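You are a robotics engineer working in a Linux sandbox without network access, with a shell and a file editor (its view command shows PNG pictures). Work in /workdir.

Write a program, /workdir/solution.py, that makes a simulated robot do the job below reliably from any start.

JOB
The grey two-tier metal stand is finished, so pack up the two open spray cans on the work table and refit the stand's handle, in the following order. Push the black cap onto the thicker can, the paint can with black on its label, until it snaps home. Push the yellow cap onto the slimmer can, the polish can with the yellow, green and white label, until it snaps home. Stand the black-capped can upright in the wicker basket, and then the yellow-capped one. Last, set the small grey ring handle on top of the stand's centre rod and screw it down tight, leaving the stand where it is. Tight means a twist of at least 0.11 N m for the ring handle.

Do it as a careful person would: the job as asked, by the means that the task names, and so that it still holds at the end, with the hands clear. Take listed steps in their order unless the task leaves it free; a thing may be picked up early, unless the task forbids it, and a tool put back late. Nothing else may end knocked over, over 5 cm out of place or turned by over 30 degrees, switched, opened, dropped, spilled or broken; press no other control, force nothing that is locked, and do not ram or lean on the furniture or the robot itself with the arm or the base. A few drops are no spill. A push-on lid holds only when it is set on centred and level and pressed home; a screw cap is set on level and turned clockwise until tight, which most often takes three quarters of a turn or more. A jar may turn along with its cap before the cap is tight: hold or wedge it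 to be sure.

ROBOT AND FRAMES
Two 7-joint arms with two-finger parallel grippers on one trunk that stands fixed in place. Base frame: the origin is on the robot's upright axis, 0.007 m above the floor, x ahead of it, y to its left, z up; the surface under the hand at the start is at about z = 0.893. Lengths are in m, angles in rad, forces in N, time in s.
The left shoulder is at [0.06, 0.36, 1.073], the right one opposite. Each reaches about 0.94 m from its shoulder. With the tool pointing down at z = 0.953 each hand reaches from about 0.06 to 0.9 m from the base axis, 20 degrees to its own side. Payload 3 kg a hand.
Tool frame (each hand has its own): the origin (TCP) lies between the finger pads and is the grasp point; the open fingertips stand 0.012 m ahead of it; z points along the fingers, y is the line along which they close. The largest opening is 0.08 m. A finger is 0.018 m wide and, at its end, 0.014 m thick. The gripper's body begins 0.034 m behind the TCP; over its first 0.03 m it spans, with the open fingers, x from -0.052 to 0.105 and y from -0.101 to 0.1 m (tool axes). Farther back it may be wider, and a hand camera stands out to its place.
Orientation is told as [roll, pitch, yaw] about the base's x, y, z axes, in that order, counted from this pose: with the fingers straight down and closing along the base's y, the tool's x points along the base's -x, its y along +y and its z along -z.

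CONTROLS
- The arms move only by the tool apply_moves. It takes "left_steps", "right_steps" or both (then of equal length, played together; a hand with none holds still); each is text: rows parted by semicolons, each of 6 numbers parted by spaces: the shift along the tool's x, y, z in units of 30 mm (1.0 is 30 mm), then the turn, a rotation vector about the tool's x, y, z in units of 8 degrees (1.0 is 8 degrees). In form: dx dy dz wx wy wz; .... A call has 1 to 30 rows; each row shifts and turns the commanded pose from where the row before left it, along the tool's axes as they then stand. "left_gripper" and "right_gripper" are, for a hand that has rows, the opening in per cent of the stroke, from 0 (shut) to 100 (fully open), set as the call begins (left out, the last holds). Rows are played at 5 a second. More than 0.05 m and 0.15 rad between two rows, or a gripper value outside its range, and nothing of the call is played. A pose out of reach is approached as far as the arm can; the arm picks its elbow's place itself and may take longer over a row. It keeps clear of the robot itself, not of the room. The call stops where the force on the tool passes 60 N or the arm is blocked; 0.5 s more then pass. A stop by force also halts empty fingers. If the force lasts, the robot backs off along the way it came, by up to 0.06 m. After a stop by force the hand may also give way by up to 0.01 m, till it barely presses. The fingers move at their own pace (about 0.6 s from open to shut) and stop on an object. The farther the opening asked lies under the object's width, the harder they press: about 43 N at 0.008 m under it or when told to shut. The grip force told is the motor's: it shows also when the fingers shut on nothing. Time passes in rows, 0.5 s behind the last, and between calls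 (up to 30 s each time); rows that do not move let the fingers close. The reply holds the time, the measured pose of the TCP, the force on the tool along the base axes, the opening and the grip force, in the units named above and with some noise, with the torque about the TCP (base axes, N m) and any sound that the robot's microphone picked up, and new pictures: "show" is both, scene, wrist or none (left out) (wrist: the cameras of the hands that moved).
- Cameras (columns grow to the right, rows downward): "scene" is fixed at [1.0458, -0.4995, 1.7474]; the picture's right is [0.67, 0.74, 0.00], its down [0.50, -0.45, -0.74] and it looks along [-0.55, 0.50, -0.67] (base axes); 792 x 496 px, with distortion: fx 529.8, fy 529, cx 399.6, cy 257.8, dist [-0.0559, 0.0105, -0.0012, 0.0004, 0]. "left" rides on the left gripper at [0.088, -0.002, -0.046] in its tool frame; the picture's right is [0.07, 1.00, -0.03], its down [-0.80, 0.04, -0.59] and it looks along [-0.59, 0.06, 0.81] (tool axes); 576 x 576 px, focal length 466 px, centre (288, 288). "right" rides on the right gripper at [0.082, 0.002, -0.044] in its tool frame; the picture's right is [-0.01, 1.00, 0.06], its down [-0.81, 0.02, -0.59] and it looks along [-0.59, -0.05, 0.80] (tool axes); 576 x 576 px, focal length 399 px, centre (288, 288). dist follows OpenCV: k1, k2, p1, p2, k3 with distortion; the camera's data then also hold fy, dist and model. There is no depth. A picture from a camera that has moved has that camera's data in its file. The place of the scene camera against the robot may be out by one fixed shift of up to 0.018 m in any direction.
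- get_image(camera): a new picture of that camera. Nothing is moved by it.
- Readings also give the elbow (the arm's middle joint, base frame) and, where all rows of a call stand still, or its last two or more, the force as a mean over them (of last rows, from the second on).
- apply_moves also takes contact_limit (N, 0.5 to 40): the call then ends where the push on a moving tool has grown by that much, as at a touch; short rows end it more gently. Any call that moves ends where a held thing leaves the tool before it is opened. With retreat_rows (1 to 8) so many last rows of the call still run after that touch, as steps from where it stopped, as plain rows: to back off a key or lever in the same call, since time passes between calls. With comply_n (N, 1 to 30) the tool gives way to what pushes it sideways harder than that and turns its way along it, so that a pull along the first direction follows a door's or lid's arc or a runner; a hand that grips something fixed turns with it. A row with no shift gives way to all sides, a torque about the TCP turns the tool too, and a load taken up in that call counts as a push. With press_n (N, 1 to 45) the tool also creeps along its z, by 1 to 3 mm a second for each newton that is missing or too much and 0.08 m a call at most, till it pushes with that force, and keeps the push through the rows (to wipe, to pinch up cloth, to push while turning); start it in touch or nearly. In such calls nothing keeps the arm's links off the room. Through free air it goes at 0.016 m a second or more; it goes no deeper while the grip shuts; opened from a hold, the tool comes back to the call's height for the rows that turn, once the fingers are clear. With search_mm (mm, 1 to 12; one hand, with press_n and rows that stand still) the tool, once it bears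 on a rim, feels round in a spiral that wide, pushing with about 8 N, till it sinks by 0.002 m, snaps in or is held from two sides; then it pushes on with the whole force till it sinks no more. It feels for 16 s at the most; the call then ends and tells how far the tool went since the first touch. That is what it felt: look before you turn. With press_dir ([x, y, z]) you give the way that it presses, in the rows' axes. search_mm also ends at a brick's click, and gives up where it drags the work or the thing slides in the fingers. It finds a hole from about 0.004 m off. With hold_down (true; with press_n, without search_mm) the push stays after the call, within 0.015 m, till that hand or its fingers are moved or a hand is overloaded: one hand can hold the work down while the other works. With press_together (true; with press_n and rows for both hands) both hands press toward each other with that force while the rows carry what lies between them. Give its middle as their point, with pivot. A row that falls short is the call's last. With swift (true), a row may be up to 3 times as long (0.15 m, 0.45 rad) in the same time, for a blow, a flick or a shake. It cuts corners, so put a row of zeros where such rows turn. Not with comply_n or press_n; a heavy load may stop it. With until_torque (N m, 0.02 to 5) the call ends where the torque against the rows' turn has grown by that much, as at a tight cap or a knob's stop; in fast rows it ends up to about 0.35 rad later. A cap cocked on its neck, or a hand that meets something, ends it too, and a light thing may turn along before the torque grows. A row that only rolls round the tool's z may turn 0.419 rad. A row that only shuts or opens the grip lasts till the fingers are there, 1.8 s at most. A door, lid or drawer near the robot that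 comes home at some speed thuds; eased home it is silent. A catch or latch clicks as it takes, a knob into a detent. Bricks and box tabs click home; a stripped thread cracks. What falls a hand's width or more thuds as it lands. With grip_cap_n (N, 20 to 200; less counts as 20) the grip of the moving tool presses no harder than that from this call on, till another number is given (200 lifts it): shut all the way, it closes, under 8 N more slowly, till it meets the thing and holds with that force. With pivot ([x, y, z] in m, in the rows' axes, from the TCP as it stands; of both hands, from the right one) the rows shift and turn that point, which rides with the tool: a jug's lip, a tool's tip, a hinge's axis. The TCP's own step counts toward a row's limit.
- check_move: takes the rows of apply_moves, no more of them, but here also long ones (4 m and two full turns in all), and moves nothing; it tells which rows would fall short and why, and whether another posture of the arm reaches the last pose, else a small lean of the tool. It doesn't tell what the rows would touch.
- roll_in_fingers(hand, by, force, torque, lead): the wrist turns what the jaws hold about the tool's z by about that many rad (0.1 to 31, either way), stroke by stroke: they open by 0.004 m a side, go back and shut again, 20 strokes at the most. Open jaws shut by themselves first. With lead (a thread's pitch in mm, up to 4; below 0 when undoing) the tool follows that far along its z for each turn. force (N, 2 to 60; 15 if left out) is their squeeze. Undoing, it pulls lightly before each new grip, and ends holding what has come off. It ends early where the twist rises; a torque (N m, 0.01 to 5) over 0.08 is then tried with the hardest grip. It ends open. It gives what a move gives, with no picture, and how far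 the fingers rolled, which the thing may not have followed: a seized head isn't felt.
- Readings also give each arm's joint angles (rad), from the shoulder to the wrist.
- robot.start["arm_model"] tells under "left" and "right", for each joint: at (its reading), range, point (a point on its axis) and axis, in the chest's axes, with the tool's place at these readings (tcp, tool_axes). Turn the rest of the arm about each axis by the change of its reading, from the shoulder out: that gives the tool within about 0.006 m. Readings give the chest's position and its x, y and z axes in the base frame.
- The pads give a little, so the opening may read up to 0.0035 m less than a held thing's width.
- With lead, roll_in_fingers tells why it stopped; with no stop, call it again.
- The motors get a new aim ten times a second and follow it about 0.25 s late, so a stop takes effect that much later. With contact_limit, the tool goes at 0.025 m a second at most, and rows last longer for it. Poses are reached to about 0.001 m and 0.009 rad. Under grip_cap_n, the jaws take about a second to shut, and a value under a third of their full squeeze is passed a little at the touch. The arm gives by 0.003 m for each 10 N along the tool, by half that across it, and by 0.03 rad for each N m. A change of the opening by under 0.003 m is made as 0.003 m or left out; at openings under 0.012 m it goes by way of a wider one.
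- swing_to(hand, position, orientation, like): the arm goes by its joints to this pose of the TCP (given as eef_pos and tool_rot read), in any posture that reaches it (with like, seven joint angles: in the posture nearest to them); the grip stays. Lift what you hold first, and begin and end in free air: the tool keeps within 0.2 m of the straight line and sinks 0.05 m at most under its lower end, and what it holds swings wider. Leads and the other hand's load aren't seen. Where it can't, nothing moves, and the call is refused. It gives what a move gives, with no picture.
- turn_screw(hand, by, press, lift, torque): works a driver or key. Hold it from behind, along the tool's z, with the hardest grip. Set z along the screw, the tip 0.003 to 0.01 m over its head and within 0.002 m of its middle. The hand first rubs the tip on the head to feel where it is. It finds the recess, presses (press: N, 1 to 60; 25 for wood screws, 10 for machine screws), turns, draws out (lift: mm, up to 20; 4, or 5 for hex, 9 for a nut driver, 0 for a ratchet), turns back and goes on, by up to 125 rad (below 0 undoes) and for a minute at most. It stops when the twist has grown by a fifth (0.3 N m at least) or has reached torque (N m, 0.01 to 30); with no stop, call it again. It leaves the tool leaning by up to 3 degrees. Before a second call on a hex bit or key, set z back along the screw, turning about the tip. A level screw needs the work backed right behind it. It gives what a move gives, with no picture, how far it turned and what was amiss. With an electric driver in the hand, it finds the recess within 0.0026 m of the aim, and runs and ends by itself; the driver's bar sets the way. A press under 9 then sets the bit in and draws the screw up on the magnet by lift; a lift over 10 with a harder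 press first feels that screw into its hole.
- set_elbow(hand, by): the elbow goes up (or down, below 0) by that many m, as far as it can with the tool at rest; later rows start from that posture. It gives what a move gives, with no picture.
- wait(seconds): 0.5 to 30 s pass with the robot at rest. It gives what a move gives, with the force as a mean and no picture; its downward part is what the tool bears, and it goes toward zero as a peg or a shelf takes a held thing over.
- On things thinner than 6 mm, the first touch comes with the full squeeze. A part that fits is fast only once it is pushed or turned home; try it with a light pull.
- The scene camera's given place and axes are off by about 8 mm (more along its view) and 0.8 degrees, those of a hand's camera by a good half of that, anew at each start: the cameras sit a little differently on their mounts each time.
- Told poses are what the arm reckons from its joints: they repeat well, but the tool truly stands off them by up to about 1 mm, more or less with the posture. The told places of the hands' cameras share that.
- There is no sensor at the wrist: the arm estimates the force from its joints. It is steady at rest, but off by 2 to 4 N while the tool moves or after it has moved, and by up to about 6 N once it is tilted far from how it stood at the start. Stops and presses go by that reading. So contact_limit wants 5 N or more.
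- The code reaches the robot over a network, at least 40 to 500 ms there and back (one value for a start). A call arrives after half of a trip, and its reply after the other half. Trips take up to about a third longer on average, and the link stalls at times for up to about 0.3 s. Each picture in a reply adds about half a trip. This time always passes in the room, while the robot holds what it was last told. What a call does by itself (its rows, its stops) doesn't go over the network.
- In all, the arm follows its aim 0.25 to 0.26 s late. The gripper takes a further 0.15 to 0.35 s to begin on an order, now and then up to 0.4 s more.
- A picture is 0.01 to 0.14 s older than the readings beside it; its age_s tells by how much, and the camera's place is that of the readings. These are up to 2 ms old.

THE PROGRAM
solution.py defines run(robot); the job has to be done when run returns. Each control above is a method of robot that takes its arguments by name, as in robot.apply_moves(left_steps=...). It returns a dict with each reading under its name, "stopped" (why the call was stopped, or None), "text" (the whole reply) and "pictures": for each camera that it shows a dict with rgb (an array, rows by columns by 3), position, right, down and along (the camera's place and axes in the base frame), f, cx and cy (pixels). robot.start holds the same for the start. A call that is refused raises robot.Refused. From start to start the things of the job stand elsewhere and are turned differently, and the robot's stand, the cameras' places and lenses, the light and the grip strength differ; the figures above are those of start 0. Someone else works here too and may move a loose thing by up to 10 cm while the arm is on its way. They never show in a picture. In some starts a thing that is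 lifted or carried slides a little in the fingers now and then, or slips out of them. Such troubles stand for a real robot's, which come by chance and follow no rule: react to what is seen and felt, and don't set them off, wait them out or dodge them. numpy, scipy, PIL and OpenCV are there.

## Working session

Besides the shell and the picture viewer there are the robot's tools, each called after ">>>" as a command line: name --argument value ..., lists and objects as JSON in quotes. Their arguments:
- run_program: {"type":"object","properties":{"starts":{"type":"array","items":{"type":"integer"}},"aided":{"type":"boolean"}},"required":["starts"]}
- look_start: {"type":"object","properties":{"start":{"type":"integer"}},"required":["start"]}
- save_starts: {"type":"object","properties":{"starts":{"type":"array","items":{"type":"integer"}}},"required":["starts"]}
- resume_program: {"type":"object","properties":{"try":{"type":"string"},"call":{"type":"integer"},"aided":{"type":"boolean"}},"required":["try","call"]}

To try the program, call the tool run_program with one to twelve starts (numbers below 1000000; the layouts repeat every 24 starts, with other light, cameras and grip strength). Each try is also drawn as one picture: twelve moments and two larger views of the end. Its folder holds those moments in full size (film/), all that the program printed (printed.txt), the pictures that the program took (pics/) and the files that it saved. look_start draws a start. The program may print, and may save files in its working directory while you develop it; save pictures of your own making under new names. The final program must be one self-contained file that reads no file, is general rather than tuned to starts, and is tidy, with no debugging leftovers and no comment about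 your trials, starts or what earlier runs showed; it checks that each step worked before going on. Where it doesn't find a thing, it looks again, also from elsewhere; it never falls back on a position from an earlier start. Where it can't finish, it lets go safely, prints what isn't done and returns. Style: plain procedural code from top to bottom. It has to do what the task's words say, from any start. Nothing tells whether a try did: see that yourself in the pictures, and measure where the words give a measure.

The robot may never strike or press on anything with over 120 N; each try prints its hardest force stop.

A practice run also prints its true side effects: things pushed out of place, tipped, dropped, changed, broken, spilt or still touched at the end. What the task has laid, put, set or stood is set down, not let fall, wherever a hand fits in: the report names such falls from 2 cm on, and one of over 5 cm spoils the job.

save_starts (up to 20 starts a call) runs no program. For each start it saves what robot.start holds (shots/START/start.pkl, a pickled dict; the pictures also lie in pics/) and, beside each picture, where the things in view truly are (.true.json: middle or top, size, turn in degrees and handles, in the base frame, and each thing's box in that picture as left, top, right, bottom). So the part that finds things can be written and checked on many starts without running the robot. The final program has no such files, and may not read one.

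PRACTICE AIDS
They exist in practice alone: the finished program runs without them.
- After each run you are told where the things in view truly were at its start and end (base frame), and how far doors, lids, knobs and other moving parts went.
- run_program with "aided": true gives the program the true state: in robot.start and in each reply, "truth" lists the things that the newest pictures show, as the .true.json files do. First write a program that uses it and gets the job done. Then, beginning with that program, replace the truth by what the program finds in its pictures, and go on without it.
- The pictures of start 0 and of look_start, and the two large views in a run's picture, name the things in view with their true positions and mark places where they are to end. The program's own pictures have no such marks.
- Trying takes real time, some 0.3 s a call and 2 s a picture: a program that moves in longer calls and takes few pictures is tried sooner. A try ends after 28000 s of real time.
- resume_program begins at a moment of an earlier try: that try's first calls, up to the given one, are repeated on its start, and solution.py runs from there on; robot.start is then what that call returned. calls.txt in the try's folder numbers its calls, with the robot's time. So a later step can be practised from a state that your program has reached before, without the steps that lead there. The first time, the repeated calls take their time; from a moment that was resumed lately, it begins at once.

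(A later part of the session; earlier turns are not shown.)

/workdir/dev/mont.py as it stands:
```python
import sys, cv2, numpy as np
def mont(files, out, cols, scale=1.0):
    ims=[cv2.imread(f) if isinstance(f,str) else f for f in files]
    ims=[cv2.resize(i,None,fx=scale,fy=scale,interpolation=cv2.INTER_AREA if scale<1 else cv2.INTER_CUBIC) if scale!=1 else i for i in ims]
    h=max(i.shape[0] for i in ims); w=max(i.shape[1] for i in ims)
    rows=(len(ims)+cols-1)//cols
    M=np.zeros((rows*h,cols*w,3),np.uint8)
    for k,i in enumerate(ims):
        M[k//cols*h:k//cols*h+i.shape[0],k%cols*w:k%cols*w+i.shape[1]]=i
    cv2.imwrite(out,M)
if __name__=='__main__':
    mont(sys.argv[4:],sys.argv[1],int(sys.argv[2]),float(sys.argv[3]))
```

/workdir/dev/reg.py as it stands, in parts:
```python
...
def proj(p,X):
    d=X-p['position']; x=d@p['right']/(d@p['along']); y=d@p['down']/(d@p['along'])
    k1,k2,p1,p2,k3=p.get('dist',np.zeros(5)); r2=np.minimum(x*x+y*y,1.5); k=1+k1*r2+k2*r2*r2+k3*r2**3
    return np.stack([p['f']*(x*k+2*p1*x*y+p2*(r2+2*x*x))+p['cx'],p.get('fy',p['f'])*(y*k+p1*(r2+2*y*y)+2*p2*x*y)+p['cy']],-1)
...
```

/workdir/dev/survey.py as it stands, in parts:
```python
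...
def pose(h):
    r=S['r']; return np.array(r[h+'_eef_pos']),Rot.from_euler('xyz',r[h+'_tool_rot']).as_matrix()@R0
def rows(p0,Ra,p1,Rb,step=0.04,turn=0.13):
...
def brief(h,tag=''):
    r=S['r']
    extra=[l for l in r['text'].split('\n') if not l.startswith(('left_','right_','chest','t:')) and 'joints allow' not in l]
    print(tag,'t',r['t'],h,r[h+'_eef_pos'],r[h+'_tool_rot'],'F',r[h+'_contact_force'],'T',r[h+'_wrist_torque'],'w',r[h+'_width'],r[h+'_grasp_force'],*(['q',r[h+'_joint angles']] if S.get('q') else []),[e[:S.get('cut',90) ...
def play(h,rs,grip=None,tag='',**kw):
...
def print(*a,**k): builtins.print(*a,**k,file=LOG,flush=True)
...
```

```bash
cd /workdir; mkdir -p parts
cat > parts/10_camera.py <<'E'
import cv2
import numpy as np
from scipy import ndimage
from scipy.optimize import least_squares
from scipy.spatial.transform import Rotation

HANDS = ("left", "right")
UP = np.array([0.0, 0.0, 1.0])

# What the program has found out so far; "table" starts as the rough height that the job names.
WORLD = {"table": 0.9, "mount": {hand: np.zeros(6) for hand in HANDS}, "things": {}}


# ---------------------------------------------------------------- geometry

def unit(vector):
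    vector = np.asarray(vector, float)
    return vector / np.maximum(np.linalg.norm(vector, axis=-1, keepdims=True), 1e-12)


def turn(vector):
    """Rotation matrix of a rotation vector."""
    return cv2.Rodrigues(np.asarray(vector, float))[0]


def turn_between(start, end):
    """Rotation vector, in base axes, that takes one orientation to another."""
    return Rotation.from_matrix(end @ start.T).as_rotvec()


def frame(z, x):
    """Axes with the given z, and x as near to the given one as it can be."""
    z = unit(z)
    y = unit(np.cross(z, x))
    return np.column_stack([np.cross(y, z), y, z])


def heading(angle):
    return np.array([np.cos(angle), np.sin(angle), 0.0])


def bearing(vector):
    return np.arctan2(vector[1], vector[0])


def wrap(angle):
    return (angle + np.pi) % (2 * np.pi) - np.pi


# ---------------------------------------------------------------- cameras

def make_view(hand, picture):
    """A hand camera's picture with the images that the finders work on."""
    rgb = cv2.GaussianBlur(picture["rgb"].astype(np.float32), (0, 0), 0.8)
    rows, columns = np.indices(rgb.shape[:2])
    view = {"hand": hand, "rgb": rgb, "f": picture["f"],
            "centre": np.array([picture["cx"], picture["cy"]]) - 0.5,
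            "told": (np.array(picture["position"]),
                     np.column_stack([picture["right"], picture["down"], picture["along"]]))}
    across, below = (columns - picture["cx"]) / picture["f"], (rows - picture["cy"]) / picture["f"]
    view["open"] = (~((below > 0.2) & (np.abs(across) > 0.25))).astype(np.float32)
    return place_camera(view)


def true_camera(told, mount):
    position, axes = told
    return position + axes @ mount[:3], axes @ turn(mount[3:])


def place_camera(view):
    view["position"], view["axes"] = true_camera(view["told"], WORLD["mount"][view["hand"]])
    return view


def project(view, points):
    local = (points - view["position"]) @ view["axes"]
    pixels = view["f"] * local[..., :2] / np.maximum(local[..., 2:], 1e-4) + view["centre"]
    return np.clip(pixels, -5000, 5000)


def sample(image, pixels):
    """Image values at pixel positions of any shape; zero outside the picture."""
    grid = pixels.reshape(-1, pixels.shape[-2] if pixels.ndim > 1 else 1, 2).astype(np.float32)
    return cv2.remap(image, grid, None, cv2.INTER_LINEAR).reshape(pixels.shape[:-1] + image.shape[2:])


def level_grid(low, high, step, z):
    x, y = np.meshgrid(np.arange(low[0], high[0], step), np.arange(low[1], high[1], step))
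    return np.dstack([x, y, np.full_like(x, z)])


def table_texture(view, grid):
    """The view laid flat on the table, and how finely it resolves each place (0 where it does not see it)."""
    pixels = project(view, grid)
    flat = np.log(sample(view["rgb"], pixels) + 10)
    flat = cv2.GaussianBlur(flat, (0, 0), 1) - cv2.GaussianBlur(flat, (0, 0), 5)
    sight = view["position"] - grid
    distance = np.linalg.norm(sight, axis=2)
    steep = sight[..., 2] / distance
    seen = cv2.erode(((sample(view["open"], pixels) > 0.99) & (steep > 0.5)).astype(np.uint8), np.ones((33, 33)))
    return flat, seen * steep / distance


def match_table(views, search):
    """Pairs of rays that meet at one spot of the table's pattern, each with a weight matrix."""
    step, half = 0.002, 12
    grid = level_grid((0.25, -0.8), (1.25, 0.7), step, WORLD["table"])
    flats, fineness = zip(*[table_texture(view, grid) for view in views])
    fineness, wide, matches = np.array(fineness), half + search, []
    for row in range(wide, grid.shape[0] - wide, 18):
        for column in range(wide, grid.shape[1] - wide, 18):
            order = [k for k in np.argsort(-fineness[:, row, column]) if fineness[k, row, column] > 0]
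            for k in order[1:]:
                patch = flats[order[0]][row - half:row + half + 1, column - half:column + half + 1]
                area = flats[k][row - wide:row + wide + 1, column - wide:column + wide + 1]
                likeness = cv2.matchTemplate(area, patch, cv2.TM_CCOEFF_NORMED)
                _, peak, _, (u, v) = cv2.minMaxLoc(likeness)
                if peak < 0.8 or min(u, v) == 0 or max(u, v) == 2 * search:
                    continue
                near = likeness[v - 1:v + 2, u - 1:u + 2].astype(float)
                mixed = (near[0, 2] + near[2, 0] - near[0, 0] - near[2, 2]) / 4
                bend = np.array([[2 * peak - near[1, 0] - near[1, 2], mixed], [mixed, 2 * peak - near[0, 1] - near[2, 1]]])
                if np.linalg.eigvalsh(bend)[0] < 0.02:
                    continue
                shift = np.linalg.solve(bend, [near[1, 2] - near[1, 0], near[2, 1] - near[0, 1]]) / 2
                spot = grid[row, column] + np.append(shift + [u - search, v - search], 0) * step
                rays = [(point - views[j]["position"]) @ views[j]["axes"]
                        for j, point in ((order[0], grid[row, column]), (k, spot))]
                matches.append(((order[0], k), rays, np.linalg.cholesky(bend / 0.15).T))
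    return [np.array(part) for part in zip(*matches)]


def calibrate(views):
    """Find the table's height and how the hand cameras sit on their mounts, from the table's pattern."""
    spread = np.tile([0.004] * 3 + [0.008] * 3, 2)

    def misfit(guess, pairs, rays, weights):
        mounts = dict(zip(HANDS, guess[:12].reshape(2, 6)))
        positions, axes = map(np.array, zip(*[true_camera(view["told"], mounts[view["hand"]]) for view in views]))
        along = np.einsum("npij,npj->npi", axes[pairs], rays)
        spots = positions[pairs] + along * (guess[12] - positions[pairs][..., 2:]) / along[..., 2:]
        apart = np.einsum("nij,nj->ni", weights, spots[:, 0, :2] - spots[:, 1, :2])
        return np.append(apart.ravel() / 0.001, np.repeat(guess[:12] / spread / 3, 60))

    for search in (14, 5):
        matches = match_table(views, search)
        if not matches or len(matches[0]) < 60:
            return False
        guess = np.concatenate([WORLD["mount"][hand] for hand in HANDS] + [[WORLD["table"]]])
        result = least_squares(misfit, guess, loss="soft_l1", x_scale=0.005, args=matches)
        WORLD["mount"] = dict(zip(HANDS, result.x[:12].reshape(2, 6)))
        WORLD["table"] = result.x[12]
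        WORLD["dbg"] = (len(matches[0]), np.median(np.abs(result.fun[:-720])))  #DEV
        for view in views:
            place_camera(view)
    return True


E
cat > dev/data.py <<'E'
import pickle,glob,sys,os,numpy as np,time,cv2
sys.path.insert(0,'/workdir/dev')
from mont import mont
np.set_printoptions(precision=4,suppress=True,linewidth=200)
def src(upto='99'):
    return [f for f in sorted(glob.glob('/workdir/parts/*.py')) if os.path.basename(f)[:2]<=upto]
for f in src(): exec(compile(open(f).read(),f,'exec'))
STARTS=list(range(12))+list(range(36,48))
def truths(out):
    T={}
    for t in sum([o.get('truth',[]) for o in out],[]):
        n=t['name']
        if n=='lid': n='black cap' if t['size'][2]/t['size'][0]<0.85 else 'yellow cap'
        if 'top' in t: n='floor'
        T[{'spray can':'black can','furniture polish can':'yellow can','two-tier stand':'stand','wicker basket':'basket','ring handle':'ring','white paint lid':'tin'}.get(n,n)]=t
    return T
def load(i,cal=True,n=6):
    out=pickle.load(open(glob.glob('/workdir/runs/01[34]_start%d/survey.pkl'%i)[0],'rb'))
    WORLD.update(table=0.9,mount={h:np.zeros(6) for h in HANDS},things={})
    if cal: WORLD.update(pickle.load(open('/workdir/tmp/cal%d.pkl'%i,'rb')))
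    V=[make_view(h,o['pictures'][h]) for o in out[:n] for h in HANDS]
    return V,truths(out),out
def crop(v,X,half,scale=3,pts=None,cols=None):
    c=project(v,np.array(X,float)); M=np.array([[scale,0,(half-c[0])*scale],[0,scale,(half-c[1])*scale]])
    im=cv2.warpAffine(np.clip(v['rgb'][:,:,::-1],0,255).astype(np.uint8),M,(int(2*half*scale),)*2,flags=cv2.INTER_CUBIC)
    if pts is not None:
        for k,q in enumerate(project(v,pts)): cv2.circle(im,tuple(np.round(M@np.r_[q,1]).astype(int).tolist()),1,(0,0,255) if cols is None else cols[k],-1)
    return np.ascontiguousarray(im[::-1,::-1])
E
cat > dev/t_cal.py <<'E'
from data import *
for i in STARTS:
    V,T,out=load(i,False); t=time.process_time(); ok=calibrate(V)
    print(i,ok,'%.1fs'%(time.process_time()-t),WORLD['dbg'][0],'%.2f'%WORLD['dbg'][1],'dz %.1f'%((WORLD['table']-T['stand']['foot_top_z'][0])*1e3),*[(WORLD['mount'][h]*1e3).round(1) for h in HANDS])
    pickle.dump({k:WORLD[k] for k in ('table','mount')},open('/workdir/tmp/cal%d.pkl'%i,'wb'))
E
cd dev; python3 t_cal.py
```

```text
0 True 5.5s 1145 0.35 dz -0.4 [ 3.4 -3.2  3.1  4.4 -2.2  4.1] [ 4.6  0.9  1.   9.5 -9.3 -5.9]
1 True 5.6s 1459 0.22 dz -0.6 [ 0.2 -3.7  6.3  2.6 -4.5 -6.1] [ -4.2  -1.    1.8  -5.9  -3.7 -11. ]
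2 True 5.6s 1325 0.28 dz -0.7 [ -3.5  -1.9   4.3 -10.6   1.7   3.8] [ 4.5 -1.  -9.1 -5.9 -3.6 -6.2]
3 True 5.4s 1098 0.33 dz 0.4 [ 5.1 -1.8  7.4 -4.   3.9 -4.2] [ 1.7 -3.8 -5.2  5.2  3.2  6.2]
4 True 4.9s 1068 0.26 dz 1.0 [ 3.   1.4  9.6 -0.1 -4.5  6.1] [-4.1 -0.1  8.5  2.1 -2.8  1.5]
5 True 5.4s 1336 0.29 dz 0.5 [ 2.4 -1.4  1.7 -3.8  4.6 -1.1] [  2.    0.3  -1.6   2.8 -10.5   0.8]
6 True 5.3s 1004 0.75 dz -1.4 [ 0.1 -4.7 -1.9 -2.   5.  -2.2] [ 2.1 -2.  -0.9  0.6 -5.  -1.5]
7 True 6.0s 1314 0.40 dz 1.8 [ -1.3  -4.6 -11.   -4.8  -9.2  -1.9] [ 4.4 -0.3 -4.6  5.2 -1.5  2.4]
8 True 5.5s 1336 0.49 dz -1.3 [ 3.5 -2.9  0.2  4.  -6.8 10.5] [ -3.9   2.1 -11.3   3.4   5.7   3.4]
9 True 6.2s 1555 0.29 dz 0.8 [ 2.9 -1.3 -7.7 -0.2 -0.4  6.2] [ 2.9  2.5 15.7 -1.7 -1.  -8.1]
10 True 5.3s 943 0.37 dz 0.8 [-2.9 -1.6 -6.2  3.4  3.1  4.8] [ 3.2 -3.  -5.  -4.9  1.6 -6.9]
11 True 5.1s 1167 0.31 dz 1.0 [ 1.5 -4.  -9.1  0.2 -6.4 -1.5] [  2.9  -0.6  -4.9   3.4 -11.1   4.6]
36 True 5.4s 1316 0.33 dz -2.0 [-1.  -2.3  8.2 -4.7  1.1  3.2] [ 4.7 -4.7 -4.3  1.3  0.4  7.9]
37 True 5.5s 1244 0.31 dz 2.6 [-4.  -1.5 -1.5  6.1 -2.6 -3.7] [-1.5 -4.9  6.2  3.9  4.6  4.5]
38 True 5.6s 1382 0.23 dz -1.0 [ 2.1 -2.6 -0.1 -0.6  9.9 -1.2] [-0.5  2.6  5.4  6.9 -4.4  2.4]
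39 True 5.5s 1130 0.51 dz 0.4 [-1.6 -1.4 -7.1 -0.7  4.7  0.9] [-2.8 -1.  -4.5  9.3  4.   5.1]
40 True 5.0s 987 0.26 dz -1.2 [ 1.7 -5.8 -2.9  3.8  1.6 -2.4] [-2.6 -2.6 -5.1  0.4 -4.9 -1.7]
41 True 5.4s 1130 0.28 dz 1.0 [-1.1 -3.5 -8.1  1.6 11.9 -3.2] [ 2.9 -0.8 -3.5 -1.3 -9.6 -4.2]
42 True 5.4s 1299 0.20 dz 0.0 [-0.5 -4.3  6.2  2.7  3.1  3.4] [  3.4   3.9  -2.1   1.4 -10.3   2.1]
43 True 6.1s 1490 0.38 dz 0.4 [ 2.  -5.1  2.1  0.5  4.2 -0.1] [0.7 0.4 2.7 0.7 9.4 9.2]
44 True 5.6s 1250 0.34 dz 0.6 [ 1.5 -0.8 13.9  4.7 -5.5  6.8] [-1.4 -0.6 -0.9  2.  -3.7 -0.6]
45 True 5.8s 1142 0.33 dz 0.7 [-0.   0.7 19.9  4.8 -8.1  7. ] [ 1.5  1.7 -0.7  5.6 -1.8 -7.8]
46 True 5.3s 1037 0.50 dz 3.4 [-0.2  8.6  4.6  1.1  1.7  5.1] [-0.5  3.  -2.2 -1.7  1.6 -3. ]
47 True 5.5s 1294 0.34 dz 2.0 [ 0.4 -0.7  5.9 -6.1 15.2  3.8] [-4.3  2.   5.5  1.7  0.9 -0.1]
```

```bash
cd /workdir/dev; cat > t_cal2.py <<'E'
from data import *
ims=[]
for i in [0,6,8,37,45,46]:
    V,T,out=load(i)
    pairs,rays,weights=match_table(V,5)
    rays=rays/rays[...,2:]
    hand=np.array([HANDS.index(v['hand']) for v in V])
    def misfit(g,use):
        mounts=dict(zip(HANDS,g[:12].reshape(2,6)))
        P,A=map(np.array,zip(*[true_camera(v['told'],mounts[v['hand']]) for v in V]))
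        r=rays.copy(); e=g[13:17].reshape(2,2)[hand[pairs]]*use
        r[...,:2]*=1+e[...,:1]+e[...,1:]*(rays[...,:2]**2).sum(-1,keepdims=True)
        al=np.einsum('npij,npj->npi',A[pairs],r); sp=P[pairs]+al*(g[12]-P[pairs][...,2:])/al[...,2:]
        return np.r_[np.einsum('nij,nj->ni',weights,sp[:,0,:2]-sp[:,1,:2]).ravel()/0.001,g[13:]]
    for use in (0,1):
        r=least_squares(misfit,np.r_[WORLD['mount']['left'],WORLD['mount']['right'],WORLD['table'],np.zeros(4)],loss='cauchy',x_scale=0.005,args=(use,))
        print(i,use,np.median(abs(r.fun)).round(2),((r.x-np.r_[np.zeros(12),T['stand']['foot_top_z'][0],np.zeros(4)])*1e3).round(1))
    res=abs(r.fun[:-4].reshape(-1,2))
    print('   per view',[float(np.median(res[(pairs==k).any(1)]).round(2)) for k in range(len(V))])
    for k,h in enumerate(HANDS):
        o=out[1]; v=V[2+k]; p=np.array(o[h+'_eef_pos']); R=Rotation.from_euler('xyz',o[h+'_tool_rot']).as_matrix()@np.diag([-1,1,-1.])
        for s in (1,-1):
            pts=np.array([[x,s*y,z] for x in (-0.009,0.009) for y in (0.04,0.054) for z in np.linspace(-0.012,0.012,9)])
            ims.append(crop(v,p+R@[0,s*0.045,0],85,1.1,p+pts@R.T))
mont(ims,'../tmp/a.png',8)
E
python3 t_cal2.py
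```

```text
0 0 0.35 [ 3.5 -3.3  3.1  4.3 -2.4  4.   4.8  1.3  0.7  9.9 -9.6 -6.  -0.5  0.   0.   0.   0. ]
0 1 0.32 [ 3.3 -3.1  3.5  4.5 -2.1  4.   4.4  1.8  7.6 10.9 -8.9 -5.9 -0.4  1.5 -3.3 10.6  0.8]
   per view [0.28, 0.36, 0.22, 0.36, 0.39, 0.37, 0.27, 0.35, 0.27, 0.57, 0.26, 0.5]
6 0 0.7 [-0.2 -5.3 -2.  -3.   5.4 -1.8  2.1 -2.1 -1.   0.4 -5.  -1.2 -1.6  0.   0.   0.   0. ]
6 1 0.69 [-0.4 -5.4  2.6 -2.9  5.7 -1.8  2.2 -2.4 -4.8 -0.1 -5.3 -1.  -1.8  4.5 11.6 -5.9 -0.4]
   per view [0.91, 0.43, 1.23, 0.46, 1.27, 0.47, 0.89, 0.42, 0.72, 0.54, 0.73, 0.56]
8 0 0.45 [  2.9  -3.2   0.4   3.5  -5.8  10.4  -4.6   1.8 -11.1   2.9   6.7   3.6  -1.5   0.    0.    0.    0. ]
8 1 0.44 [  2.9  -2.9   1.7   4.1  -5.9  10.5  -4.5   1.9 -12.3   3.    6.5   3.5  -1.6   3.6  -7.   -1.1  -4.3]
   per view [0.3, 0.38, 0.4, 0.43, 0.43, 0.79, 0.33, 0.79, 0.53, 0.57, 0.4, 0.37]
37 0 0.31 [-4.  -1.6 -1.3  6.  -2.4 -3.7 -1.7 -5.1  6.3  3.7  5.   4.5  2.5  0.   0.   0.   0. ]
37 1 0.29 [-3.8 -2.3 -2.1  5.1 -2.8 -3.5 -1.5 -5.5  3.3  3.   4.7  4.6  2.4 -3.1  5.8 -5.5  1. ]
   per view [0.42, 0.23, 0.49, 0.22, 0.28, 0.37, 0.41, 0.29, 0.26, 0.26, 0.33, 0.25]
45 0 0.31 [-0.   0.7 20.1  4.8 -8.   7.1  1.5  1.7 -0.4  5.6 -1.8 -7.8  0.6  0.   0.   0.   0. ]
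45 1 0.31 [-0.1  0.9 20.5  5.2 -8.   7.   1.6  1.8  1.2  5.8 -2.  -7.8  0.6  1.5 -2.6  2.2  2. ]
   per view [0.33, 0.29, 0.19, 0.36, 0.38, 0.33, 0.36, 0.29, 0.35, 0.36, 0.26, 0.25]
46 0 0.48 [-0.1  9.4  4.5  2.3  1.6  5.2 -0.9  3.3 -2.3 -1.5  2.1 -3.   3.4  0.   0.   0.   0. ]
46 1 0.42 [ -0.4  10.1   2.    3.6   2.    5.1  -1.    3.4  -4.3  -1.4   2.2  -3.2   3.2  -1.1 -13.9  -2.1  -7.1]
   per view [0.5, 0.29, 0.64, 0.35, 0.68, 0.33, 0.49, 0.33, 0.39, 0.42, 0.59, 0.46]
```

View /workdir/tmp/a.png

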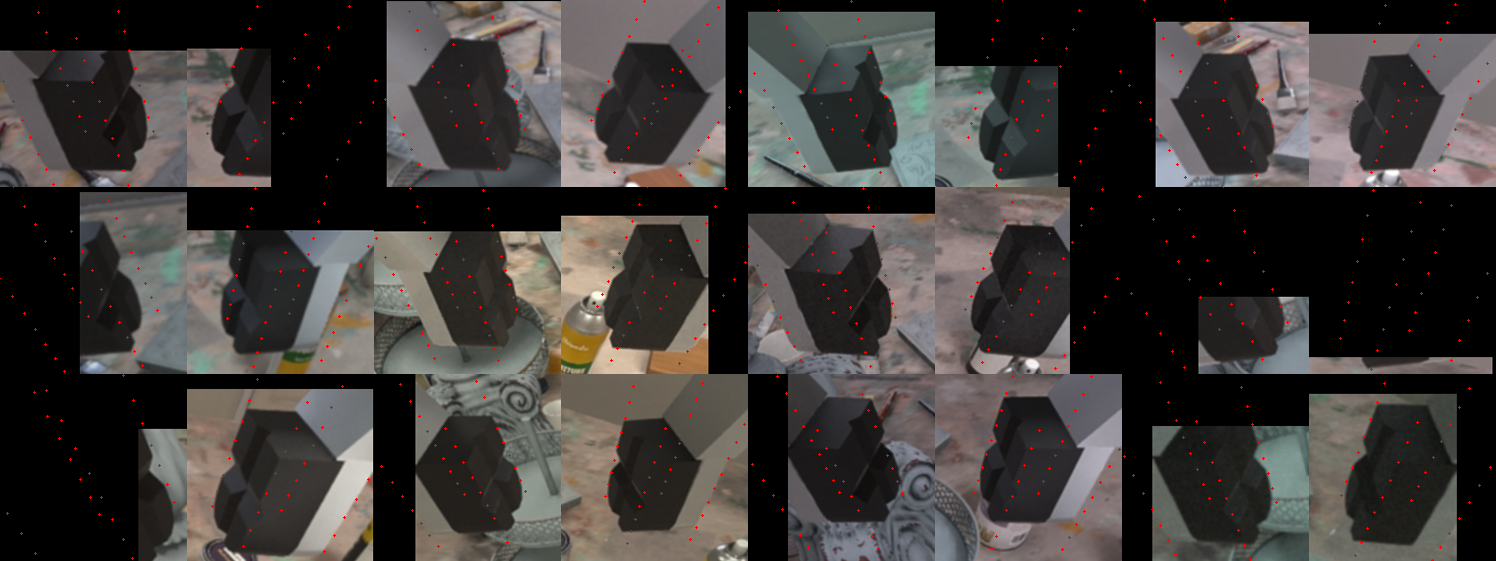

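```bash
cd /workdir/dev; cat > t_cal3.py <<'E'
from data import *
def chain(model,q):
    R=np.eye(3); t=np.array([0,0,1.0728]); P=[];A=[]
    for p,a,d in zip(np.array(model['point']),unit(model['axis']),np.array(q)-model['at']):
        P.append(R@p+t); A.append(R@a); R=R@turn(a*d); t=P[-1]-R@p
    return np.array(P),np.array(A),R@model['tcp']+t
for i in STARTS:
    V,T,out=load(i)
    pairs,rays,weights=match_table(V,5)
    rays=rays/rays[...,2:]
    hand=np.array([HANDS.index(v['hand']) for v in V])
    C=[chain(out[0]['arm_model'][h],o[h+'_joint angles']) for o in out[:6] for h in HANDS]
    def misfit(g,sig):
        P=[];A=[]
        for v,h,(cp,ca,_) in zip(V,hand,C):
            p,a=true_camera(v['told'],g[6*h:6*h+6]); d=g[13+7*h:20+7*h]
            P.append(p+d@np.cross(ca,p-cp)); A.append(turn(d@ca)@a)
        P=np.array(P);A=np.array(A)
        al=np.einsum('npij,npj->npi',A[pairs],rays); sp=P[pairs]+al*(g[12]-P[pairs][...,2:])/al[...,2:]
        return np.r_[np.einsum('nij,nj->ni',weights,sp[:,0,:2]-sp[:,1,:2]).ravel()/0.001,np.repeat(np.r_[g[13:]/sig,g[:12]/np.tile([.003,.003,.007,.006,.006,.006],2)]/5,25)]
    for sig in (0.002,):
        r=least_squares(misfit,np.r_[WORLD['mount']['left'],WORLD['mount']['right'],WORLD['table'],np.zeros(14)],loss='cauchy',x_scale=0.005,args=(sig,))
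        x=((r.x-np.r_[WORLD['mount']['left'],WORLD['mount']['right'],T['stand']['foot_top_z'][0],np.zeros(14)])*1e3).round(1)
        print(i,np.median(abs(r.fun[:2*len(pairs)])).round(2),'dz',x[12],x[:3],x[6:9],x[13:20],x[20:])
print([(np.array(c[2])-o[h+'_eef_pos']).round(4) for c,(o,h) in zip(C,[(o,h) for o in out[:6] for h in HANDS])][4:8])
E
python3 t_cal3.py
```

```text
0 0.21 dz 1.1 [-0.6  0.5 -0.1] [0.4 0.8 0.5] [-0.7 -1.4 -0.1  1.6  0.8  0.7 -0.5] [ 2.6 -1.   0.  -0.2 -1.2  0.1  0.3]
1 0.19 dz 1.3 [-0.2  0.4 -0.4] [-0.1  0.5 -0.3] [ 3.2 -0.6 -3.1 -1.7  0.1  1.7  0.3] [-0.6 -1.8  0.9 -0.9  0.1  1.6 -0.9]
2 0.22 dz -0.4 [ 0.4 -0.9 -0.1] [0.1 0.2 0.4] [ 3.5  0.2 -1.2 -1.3 -1.5  0.2  0.2] [-3.2 -2.6  1.8  1.4  0.4  0.  -0.3]
3 0.19 dz 0.4 [ 0.4  0.2 -0.2] [ 0.3  0.6 -0.3] [ 0.   0.6  0.8 -2.  -0.8  0.5  0.3] [ 2.5 -0.4 -2.1  0.2 -0.5  0.3  0.4]
4 0.17 dz 1.7 [-0.1  0.2 -0.2] [-0.2  1.  -0.6] [-0.8 -0.2 -0.2 -1.3  0.6  1.2 -0.8] [-0.1 -0.2  0.7 -2.  -0.2  2.4  0.2]
5 0.15 dz -1.8 [-0.7 -1.1 -0. ] [-0.2 -0.6  1.6] [ 1.5  3.6 -1.4 -0.1 -1.2 -0.9  0.5] [ 3.8 -0.5 -3.7  3.4  0.6 -3.1  0.7]
6 0.21 dz -0.2 [1.1 1.7 0.2] [ 0.1  0.6 -2. ] [-2.   1.  -0.3 -1.4  4.6  1.1  0.3] [ 0.9  0.3  0.3  0.8 -0.7  1.1  0.4]
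7 0.18 dz -0.4 [ 0.  -1.2 -0.2] [-1.4 -0.   0.6] [ 1.3  2.3 -0.7  0.5 -0.8 -0.1 -0.3] [-0.8  0.2 -0.6  1.5  0.8 -0.4  0.1]
8 0.21 dz -1.7 [-1.8 -1.5  0.4] [ 1.5 -1.3 -0.2] [ 1.7 -0.2  0.3  2.8 -0.3  0.2 -1. ] [ 1.1  3.4 -1.2 -1.2 -0.3 -0.5 -0.3]
9 0.16 dz 1.1 [0.7 0.2 0.5] [ 0.6 -0.3 -0.6] [ 1.8 -3.2 -0.9  1.  -0.8 -1.4 -1. ] [ 0.4  1.2 -1.2 -1.6 -0.1  1.  -0.2]
10 0.21 dz -0.6 [ 0.1 -0.9  1. ] [-0.2 -0.1 -0.7] [ 1.8 -0.1 -2.9 -2.  -0.4  1.  -0.1] [-2.1  1.   0.5  0.7  1.3 -1.1 -0.5]
11 0.22 dz -2.5 [ 0.2 -0.6  1.1] [ 1.  -1.5  0.8] [ 2.7  2.7 -3.  -0.7  0.4 -0.8 -0.2] [ 0.5  1.5 -1.9  1.8 -0.7 -1.7  0.9]
36 0.15 dz -1.1 [-0.1  0.3 -0.7] [-0.8  0.5  0.2] [ 2.   1.4 -0.2  0.3 -0.4 -0.7 -0.2] [-2.1  0.2  1.6  0.6  1.4 -0.6  0.6]
37 0.2 dz 0.7 [ 0.3 -0.   0.9] [ 0.9 -1.1  0.4] [ 2.7  2.1 -2.8 -2.2  0.4 -0.6  0.1] [-1.   0.  -0.1  1.1 -1.1 -0.6  0.2]
38 0.15 dz 0.5 [-0.5  0.8 -0.2] [-0.4  0.6 -0.3] [ 0.6 -0.3  0.6  0.5  0.4  0.1  0.8] [ 1.4 -1.  -0.6  1.2 -0.2 -0.1  0.4]
39 0.22 dz -0.0 [-0.  -0.1  0.5] [ 1.6 -0.8 -0.9] [-2.2 -0.6  0.1  0.8  0.8 -1.2  0.2] [ 3.5  2.5  0.  -0.9 -2.  -1.1  0.7]
40 0.2 dz -0.0 [-0.   0.7 -0.8] [-0.6  0.5 -0.9] [ 2.4  0.8 -0.7  0.9  0.3 -0.8  0.3] [-1.5  1.4  1.5 -0.7  0.6  1.1 -0. ]
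41 0.19 dz 0.2 [-0.8 -0.6 -0.1] [-0.1  0.1 -0.3] [-0.1  1.3 -0.  -1.1 -0.6  1.4  0.9] [-0.1  0.9  0.2  0.3  0.6  0.1  0.1]
42 0.15 dz -0.2 [-0.2 -0.   0.3] [ 0.3 -0.3  0. ] [ 1.1 -0.5 -1.1  1.2  0.3 -0.4 -0.2] [ 1.4 -0.  -0.7  1.4 -0.5 -1.   0.8]
43 0.22 dz 0.6 [0.2 0.3 0.1] [-0.3  0.4 -0.5] [-0.3  0.3 -1.4 -0.3  1.4  0.3 -0.1] [ 0.9 -0.6  0.8  0.6 -0.5  0.4  0.5]
44 0.19 dz 1.3 [-0.3  0.1  0.4] [ 0.3 -0.5  0.1] [ 3.8 -1.4 -2.2  0.1 -0.1  0.7 -1. ] [-1.6  0.   0.  -1.5 -0.2  1.3  0. ]
45 0.15 dz 0.9 [-0.1  0.4  0.1] [-0.1 -0.1  0.2] [-1.6 -0.7  0.6  2.7  1.  -0.9 -0.8] [ 0.2  1.1  1.2 -1.4 -0.5  0.2 -0.4]
46 0.22 dz -1.0 [-0.3 -3.3  1.2] [ 0.2 -0.8  0.9] [-0.5  1.1  0.4  0.3 -2.9  0.1 -0.1] [-1.   3.3 -0.4 -0.1  1.1 -2.  -0.7]
47 0.15 dz -1.5 [-0.3 -0.8  1.6] [ 1.7 -1.8  0.7] [-0.1 -0.5  0.3  2.5 -0.  -2.6  0.1] [ 0.4  1.6  0.1  0.1 -3.   0.1  0.1]
[array([ 0.    , -0.0006, -0.    ]), array([-0.0001, -0.0002,  0.0002]), array([ 0.0003,  0.0002, -0.0003]), array([-0.0001,  0.0001,  0.0001])]
```

```bash
cd /workdir; python3 - <<'E'
s=open('parts/10_camera.py').read()
s=s.replace('''WORLD = {"table": 0.9, "mount": {hand: np.zeros(6) for hand in HANDS}, "things": {}}
''','''WORLD = {"table": 0.9, "errors": {hand: np.zeros(13) for hand in HANDS}, "things": {}}
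# The robot, its last readings, its arm model and the pose that each hand was last told to take.
STATE = {"robot": None, "reading": None, "model": None, "aim": {}}
''')
s=s.replace('''# ---------------------------------------------------------------- cameras

def make_view(hand, picture):
    """A hand camera's picture with the images that the finders work on."""
''','''# ---------------------------------------------------------------- arm model

def arm_chain(hand, joints):
    """Points on and directions of the seven joint axes, and the tool's pose, at these joint angles."""
    model, reading = STATE["model"][hand], STATE["reading"]
    axes, shift = np.array(reading["chest axes"]).T, np.array(reading["chest position"])
    points, directions = [], []
    for point, axis, angle in zip(model["point"], model["axis"], joints - model["at"]):
        points.append(axes @ point + shift)
        directions.append(axes @ axis)
        axes = axes @ turn(axis * angle)
        shift = points[-1] - axes @ point
    return np.array(points), np.array(directions), axes @ model["tcp"] + shift, axes @ model["tool_axes"].T


def joint_error(chain, offsets, position):
    """Shift and turn that small offsets of the joints give to a place on the hand."""
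    return offsets @ np.cross(chain[1], position - chain[0]), turn(offsets @ chain[1])


# ---------------------------------------------------------------- cameras

def make_view(hand, picture):
    """A hand camera's picture with the images that the finders work on."""
''')
s=s.replace('''            "centre": np.array([picture["cx"], picture["cy"]]) - 0.5,
''','''            "centre": np.array([picture["cx"], picture["cy"]]) - 0.5,
            "chain": arm_chain(hand, STATE["reading"][hand + "_joint angles"]),
''')
s=s.replace('''def true_camera(told, mount):
    position, axes = told
    return position + axes @ mount[:3], axes @ turn(mount[3:])
''','''def true_camera(view, errors):
    """The camera's pose, given the shift and turn on its mount and the offsets of the arm's joints."""
    position, axes = view["told"]
    shift, twist = joint_error(view["chain"], errors[6:], position)
    return position + axes @ errors[:3] + shift, twist @ axes @ turn(errors[3:6])
''')
s=s.replace('true_camera(view["told"], WORLD["mount"][view["hand"]])','true_camera(view, WORLD["errors"][view["hand"]])')
i=s.index('def calibrate')
s=s[:i]+'''def table_misfit(guess, views, pairs, rays, weights):
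    """How far apart matched rays meet the table (mm), followed by a pull of all errors toward zero."""
    errors = dict(zip(HANDS, guess[1:].reshape(2, 13)))
    positions, axes = map(np.array, zip(*[true_camera(view, errors[view["hand"]]) for view in views]))
    along = np.einsum("npij,npj->npi", axes[pairs], rays)
    spots = positions[pairs] + along * (guess[0] - positions[pairs][..., 2:]) / along[..., 2:]
    apart = np.einsum("nij,nj->ni", weights, spots[:, 0, :2] - spots[:, 1, :2])
    usual = np.tile([0.003, 0.003, 0.007] + [0.006] * 3 + [0.001] * 7, 2)
    return np.append(apart.ravel() / 0.001, np.repeat(guess[1:] / usual / 5, 25))


def calibrate(views):
    """Find the table's height and the errors of the cameras' told places from the table's pattern."""
    for search in (14, 5):
        matches = match_table(views, search)
        if not matches or len(matches[0]) < 60:
            return False
        guess = np.concatenate([[WORLD["table"]]] + [WORLD["errors"][hand] for hand in HANDS])
        best = least_squares(table_misfit, guess, loss="cauchy", x_scale=0.005, xtol=1e-4, args=(views, *matches)).x
        WORLD["table"], WORLD["errors"] = best[0], dict(zip(HANDS, best[1:].reshape(2, 13)))
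        for view in views:
            place_camera(view)
    return True


'''
open('parts/10_camera.py','w').write(s)
s=open('dev/data.py').read()
s=s.replace("WORLD.update(table=0.9,mount={h:np.zeros(6) for h in HANDS},things={})","WORLD.update(table=0.9,errors={h:np.zeros(13) for h in HANDS},things={})\n    STATE['model']={h:{k:np.array(v) for k,v in out[0]['arm_model'][h].items()} for h in HANDS}")
s=s.replace("    V=[make_view(h,o['pictures'][h]) for o in out[:n] for h in HANDS]\n","    V=[]\n    for o in out[:n]:\n        STATE['reading']=o; V+=[make_view(h,o['pictures'][h]) for h in HANDS]\n")
open('dev/data.py','w').write(s)
E
cd dev; cat > t_cal.py <<'E'
from data import *
for i in STARTS:
    V,T,out=load(i,False); t=time.process_time(); ok=calibrate(V)
    print(i,ok,'%.1fs'%(time.process_time()-t),'dz %.1f'%((WORLD['table']-T['stand']['foot_top_z'][0])*1e3),end='; ')
    pickle.dump({k:WORLD[k] for k in ('table','errors')},open('/workdir/tmp/cal%d.pkl'%i,'wb'))
E
python3 t_cal.py; cat > t_prof.py <<'E'
from data import *
V,T,out=load(0); Z=0.8927
for h in HANDS: WORLD['errors'][h][6:]=0
def pv(f):
    (h,p),=pickle.load(open(glob.glob('/workdir/runs/'+f)[0],'rb'))['pictures'].items(); return make_view(h,p)
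def side(v,c,rs,hs,step,grid):
    c=np.array(c,float); d=c-v['position']; d[2]=0; s=np.cross(unit(d),UP)
    r,h=np.meshgrid(np.arange(*rs,step),np.arange(hs[1],hs[0],-step))
    im=np.clip(sample(v['rgb'],project(v,c+r[...,None]*s+h[...,None]*UP))*1.4,0,255).astype(np.uint8)[:,:,::-1].copy()
    for hh in np.arange(np.ceil(hs[0]/grid)*grid,hs[1],grid):
        y=int((hs[1]-hh)/step); cv2.putText(im,'%d'%round(hh*1e3),(0,y+4),0,0.4,(0,255,0))
        for rr in np.arange(np.ceil(rs[0]/grid)*grid,rs[1],grid): cv2.circle(im,(int((rr-rs[0])/step),y),1,(0,0,255),-1)
    return im
a=side(pv('003*/v07*'),[0.857,-0.113,Z],(-0.045,0.045),(0.11,0.2),0.00016,0.01)
b=side(pv('006*/v01*'),[0.562,0.425,Z],(-0.13,0.13),(0.09,0.37),0.0005,0.02)
c=side(pv('005*/v06*'),[0.562,0.425,Z],(-0.14,0.05),(-0.02,0.316),0.0006,0.02)
cv2.imwrite('../tmp/a.png',np.hstack([x[:560] for x in (a,b,c)]))
E
python3 t_prof.py
```

```text
0 True 6.1s dz 0.8; 1 True 6.4s dz 0.6; 2 True 6.1s dz -0.5; 3 True 5.9s dz 0.3; 4 True 5.6s dz 1.2; 5 True 6.1s dz -1.0; 6 True 5.7s dz -0.2; 7 True 6.6s dz -0.3; 8 True 6.0s dz -1.5; 9 True 6.6s dz 0.8; 10 True 5.9s dz -0.8; 11 True 5.7s dz -1.8; 36 True 5.8s dz -0.6; 37 True 5.9s dz 0.9; 38 True 6.0s dz 0.6; 39 True 6.1s dz 0.3; 40 True 5.4s dz -0.0; 41 True 5.9s dz 0.1; 42 True 5.9s dz -0.1; 43 True 6.8s dz 0.4; 44 True 6.0s dz 0.8; 45 True 6.5s dz 1.0; 46 True 5.7s dz -0.5; 47 True 5.9s dz -1.2; 
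```

View /workdir/tmp/a.png

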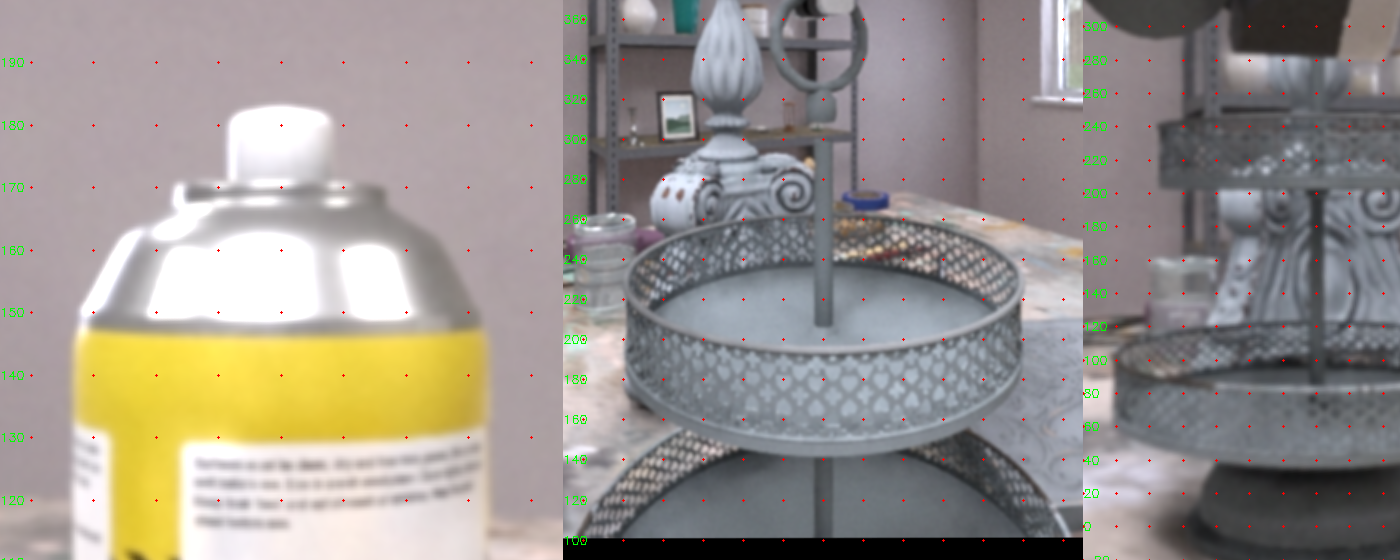

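```bash
cd /workdir; cat > parts/20_shapes.py <<'E'
# ---------------------------------------------------------------- outlines of round things

def lathe(profile, axes=None):
    """A turned part. Profile rows run upward on the outside: radius and height in mm, 1 for a visible crease."""
    profile = np.array(profile, float)
    radius, height = profile[:, 0] / 1000, profile[:, 1] / 1000
    return {"radius": radius, "height": height, "crease": profile[:, 2] > 0,
            "normal": unit(np.column_stack([np.diff(height), -np.diff(radius)])),
            "axes": np.eye(3) if axes is None else axes}


def can_shape(radius, shoulder, top):
    dome = [(radius - 1.5, shoulder + 2.5, 0), (0.77 * radius, top - 21, 0), (16.5, top - 15, 0)]
    valve = [(16.5, top - 12, 1), (8, top - 12, 0), (8, top - 1, 0), (7, top, 0), (0, top, 0)]
    return [lathe([(0, 0, 0), (radius - 1.5, 0, 0), (radius, 3, 0), (radius, shoulder, 1)] + dome + valve)]


def cap_shape(radius, top):
    corner = [(radius - 6 + 6 * np.cos(a), top - 6 + 6 * np.sin(a), 0) for a in np.linspace(0, np.pi / 2, 5)]
    return [lathe([(0, 0, 0), (radius, 0, 0)] + corner + [(0, top, 0)])]


def drum_shape(radius, bottom, top, axes=None):
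    return lathe([(0, bottom, 0), (radius, bottom, 0), (radius, top, 1), (0, top, 0)], axes)


RING_RADIUS, WIRE_RADIUS, HUB_RADIUS, HUB_END = 0.0245, 0.004, 0.008, 0.0415
WIRE = [(1000 * (RING_RADIUS + WIRE_RADIUS * np.sin(a)), -1000 * WIRE_RADIUS * np.cos(a), 0)
        for a in np.linspace(0, 2 * np.pi * 17 / 16, 18)]

# Each thing at scale 1: the parts that give its outline, and its radius and height. A round thing's
# position is the middle of its foot and its z runs along its axis; the ring's x points to its hub.
SHAPES = {
    "black can": {"parts": can_shape(32.5, 144.5, 179), "radius": 0.033, "height": 0.179, "shoulder": 0.1465},
    "yellow can": {"parts": can_shape(28.5, 163.5, 198), "radius": 0.029, "height": 0.198, "shoulder": 0.1655},
    "black cap": {"parts": cap_shape(33, 52), "radius": 0.033, "height": 0.052},
    "yellow cap": {"parts": cap_shape(29, 53), "radius": 0.029, "height": 0.053},
    "tin": {"parts": [drum_shape(43.5, 0, 95)], "radius": 0.0435, "height": 0.098},
    "stand": {"parts": [drum_shape(95, 203, 243), drum_shape(4.5, 208, 300)], "radius": 0.121, "height": 0.3},
    "ring": {"parts": [lathe(WIRE), drum_shape(1000 * HUB_RADIUS, 30, 1000 * HUB_END, frame([1, 0, 0], UP))],
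             "radius": HUB_END, "height": 0.012},
}


def make_thing(name, position, axes=None, scale=1.0):
    return {"name": name, "position": np.array(position, float), "scale": scale,
            "axes": np.eye(3) if axes is None else axes}


def size_of(thing, measure):
    return SHAPES[thing["name"]][measure] * thing["scale"]


def part_outline(part, eye):
    """Points and tangents of a turned part's silhouette and creases as seen from eye, in the part's axes."""
    radius, height, normal = part["radius"], part["height"], part["normal"]
    away, towards = np.hypot(*eye[:2]), bearing(eye)
    offset = normal[:, 1] * (eye[2] - height[:-1]) - normal[:, 0] * radius[:-1]
    points, tangents = [], []
    for k in range(1, len(radius) - 1):
        angle = np.linspace(-np.pi, np.pi, int(np.clip(radius[k] * 1600, 14, 70)), endpoint=False)
        before, after = (normal[j, 0] * away * np.cos(angle) + offset[j] > 0 for j in (k - 1, k))
        angle = angle[(before != after) | (part["crease"][k] & before)] + towards
        points.append(np.column_stack([radius[k] * np.cos(angle), radius[k] * np.sin(angle), 0 * angle + height[k]]))
        tangents.append(np.column_stack([-np.sin(angle), np.cos(angle), 0 * angle]))
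    for k in np.flatnonzero(np.abs(offset) < np.abs(normal[:, 0]) * away):
        for side in (-1, 1):
            outward = heading(towards + side * np.arccos(-offset[k] / (normal[k, 0] * away)))
            start, end = (outward * radius[j] + UP * height[j] for j in (k, k + 1))
            count = int(np.linalg.norm(end - start) / 0.004)
            points.append(start + np.outer((np.arange(count) + 0.5) / max(count, 1), end - start))
            tangents.append(np.tile(unit(end - start), (count, 1)))
    return np.vstack(points), np.vstack(tangents)


def to_base(thing, points):
    return thing["position"] + (points * thing["scale"]) @ thing["axes"].T


def outline(thing, view):
    """The outline's points that lie in the picture: in the thing's axes, as pixels, and their pixel normals."""
    eye = (view["position"] - thing["position"]) @ thing["axes"] / thing["scale"]
    pieces = [[half @ part["axes"].T for half in part_outline(part, eye @ part["axes"])]
              for part in SHAPES[thing["name"]]["parts"]]
    points, tangents = (np.vstack(half) for half in zip(*pieces))
    pixels = project(view, to_base(thing, points))
    along = unit(project(view, to_base(thing, points + 0.001 * tangents)) - pixels)
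    seen = sample(view["open"], pixels) > 0.99
    return points[seen], pixels[seen], along[seen, ::-1] * [1, -1], seen.mean()


def nearest_edges(view, pixels, normals, reach):
    """For each outline point, how many pixels off along its normal the best edge lies, and its strength."""
    steps = np.arange(-np.ceil(reach) - 2, np.ceil(reach) + 2.1, 0.5)
    line = pixels[:, None] + steps[:, None] * normals[:, None]
    sideways = 1.5 * normals[:, None, ::-1] * [1, -1]
    one, middle, other = (sample(view["rgb"], line + k * sideways) for k in (-1, 0, 1))
    across = np.linalg.norm(np.gradient((one + middle + other) / 3, 0.5, axis=1), axis=2)
    edge = (across - np.linalg.norm(one - other, axis=2) / 3) / (middle.mean(axis=(1, 2))[:, None] + 20)
    edge = ndimage.gaussian_filter1d(edge * (sample(view["open"], line) > 0.99), 1.0, axis=1)
    peaks = (edge >= np.roll(edge, 1, axis=1)) & (edge >= np.roll(edge, -1, axis=1)) & (np.abs(steps) <= reach)
    worth = peaks * np.clip(edge, 0, 0.15) * np.exp(-(steps / reach) ** 2)
    rows, best = np.arange(len(pixels)), np.clip(worth.argmax(axis=1), 1, len(steps) - 2)
    low, top, high = (edge[rows, best + k] for k in (-1, 0, 1))
    fine = np.clip(0.25 * (high - low) / np.maximum(2 * top - low - high, 1e-6), -0.25, 0.25)
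    return steps[best] + fine, np.clip(top * peaks[rows, best] / 0.04 - 0.4, 0, 1)


def changed(thing, change):
    """The thing shifted (0-2), turned about the base's axes (3-5) and scaled (6)."""
    return dict(thing, position=thing["position"] + change[:3], axes=turn(change[3:6]) @ thing["axes"],
                scale=thing["scale"] * (1 + change[6]))


def fit_outline(thing, views, free, reaches=(0.008, 0.006, 0.004, 0.003, 0.002)):
    """Move a thing till its outline lies on the pictures' edges. free lists the entries of changed() that may vary.

    The result's "support" holds, for each view that shows it, the share of its outline that found an edge.
    """
    nudges = np.eye(7)[list(free)] * [1, 1, 1, 20, 20, 20, 10] * 0.001
    for reach in reaches:
        slopes, gaps, weights, support = [], [], [], []
        for view in views:
            points, pixels, normals, share = outline(thing, view)
            if share < 0.5:
                continue
            fineness = view["f"] / np.linalg.norm(to_base(thing, points.mean(axis=0)) - view["position"])
            gap, strength = nearest_edges(view, pixels, normals, max(2.0, reach * fineness))
            close = max(0.9, 0.0008 * fineness)
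            support.append(np.mean(strength * (np.abs(gap) < 1.3 * close)))
            slopes.append(np.column_stack([np.sum((project(view, to_base(changed(thing, nudge), points)) - pixels)
                                                  * normals, axis=1) for nudge in nudges]) / close)
            gaps.append(gap / close)
            weights.append(strength)
        if not support:
            return dict(thing, support=np.zeros(0))
        slope, gap, weight = np.vstack(slopes), np.concatenate(gaps), np.concatenate(weights)
        step = np.zeros(len(nudges))
        for width in (4.0, 2.0, 1.0, 0.7, 0.7):
            trust = slope.T * weight / (1 + ((gap - slope @ step) / width) ** 2)
            step = np.linalg.solve(trust @ slope + 0.2 * np.eye(len(step)), trust @ gap)
        thing = dict(changed(thing, step @ nudges), support=np.array(support))
    return thing


def backing(thing, count=3):
    """Mean support in the best few views; a missing view counts as none."""
    return np.sort(thing["support"])[::-1][:count].sum() / count


E
cd dev; cat >> data.py <<'E'
def true_thing(T,n,Z):
    t=T[n]; c=np.array(t['centre'])
    if n=='ring':
        a=unit(heading(np.radians(t['yaw']+90))+UP*0.087)
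        return make_thing(n,np.r_[(c-0.0065*a)[:2],Z+0.0058],frame(np.cross(a,np.cross(UP,a)),a))
    sc=1.0 if n in('stand','tin') else T[n.replace('cap','can')]['size'][2]/SHAPES[n.replace('cap','can')]['height']
    return make_thing(n,[c[0],c[1],Z],scale=sc)
def draw(th,v,px=260):
    pts,pix,nor,share=outline(th,v)
    P=to_base(th,pts); lo,hi=pix.min(0),pix.max(0); half=(hi-lo).max()/2*1.2
    X=to_base(th,(pts.min(0)+pts.max(0))/2)
    return cv2.resize(crop(v,X,half,px/2/half,P),(px,px))
E
cat > t_fit.py <<'E'
from data import *
names=sys.argv[1:] or ['black can','yellow can','black cap','yellow cap','stand','ring']
E={n:[] for n in names}; ims=[]
for i in STARTS[::2]:
    V,T,out=load(i,n=7)
    for n in names:
        t0=true_thing(T,n,WORLD['table'])
        th=fit_outline(t0,V,(0,1,2,5,6) if n=='ring' else (0,1,2,6))
        E[n].append(np.r_[(th['position']-t0['position'])*1e3,(th['scale']/t0['scale']-1)*100,np.degrees(turn_between(t0['axes'],th['axes'])[2]),backing(th),len(th['support'])])
        if i in(0,):
            vs=sorted([v for v in V if outline(th,v)[3]>0.9],key=lambda v:np.linalg.norm(v['position']-th['position']))
            ims.append(np.vstack([draw(th,v) for v in vs[:2]]))
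for n in names: print(n,np.mean(E[n],0).round(2),np.std(E[n],0).round(2))
mont(ims,'../tmp/a.png',6)
E
time python3 t_fit.py
```

```text
black can [-0.08  0.19  3.3  -1.79  0.    0.79  5.58] [0.61 0.59 1.44 0.84 0.   0.03 1.61]
yellow can [ 0.05  0.21  1.27 -1.05  0.    0.79  6.08] [0.66 0.64 0.84 0.46 0.   0.04 2.02]
black cap [ 0.25  0.13  0.14 -2.62  0.    0.92  8.5 ] [0.52 0.41 0.16 0.23 0.   0.03 1.8 ]
yellow cap [-0.12  0.04  0.53 -2.83  0.    0.99  8.33] [0.39 0.59 0.25 0.25 0.   0.01 1.03]
stand [ 0.06  0.    0.52 -1.69  0.    0.71  4.  ] [0.47 0.62 1.84 0.65 0.   0.09 0.91]
ring [-0.18  1.64 -1.56 -4.38  0.67  0.58  7.17] [0.67 1.41 1.53 2.17 2.33 0.05 0.37]
real	0m7.143s
user	0m6.858s
sys	0m0.298s
```

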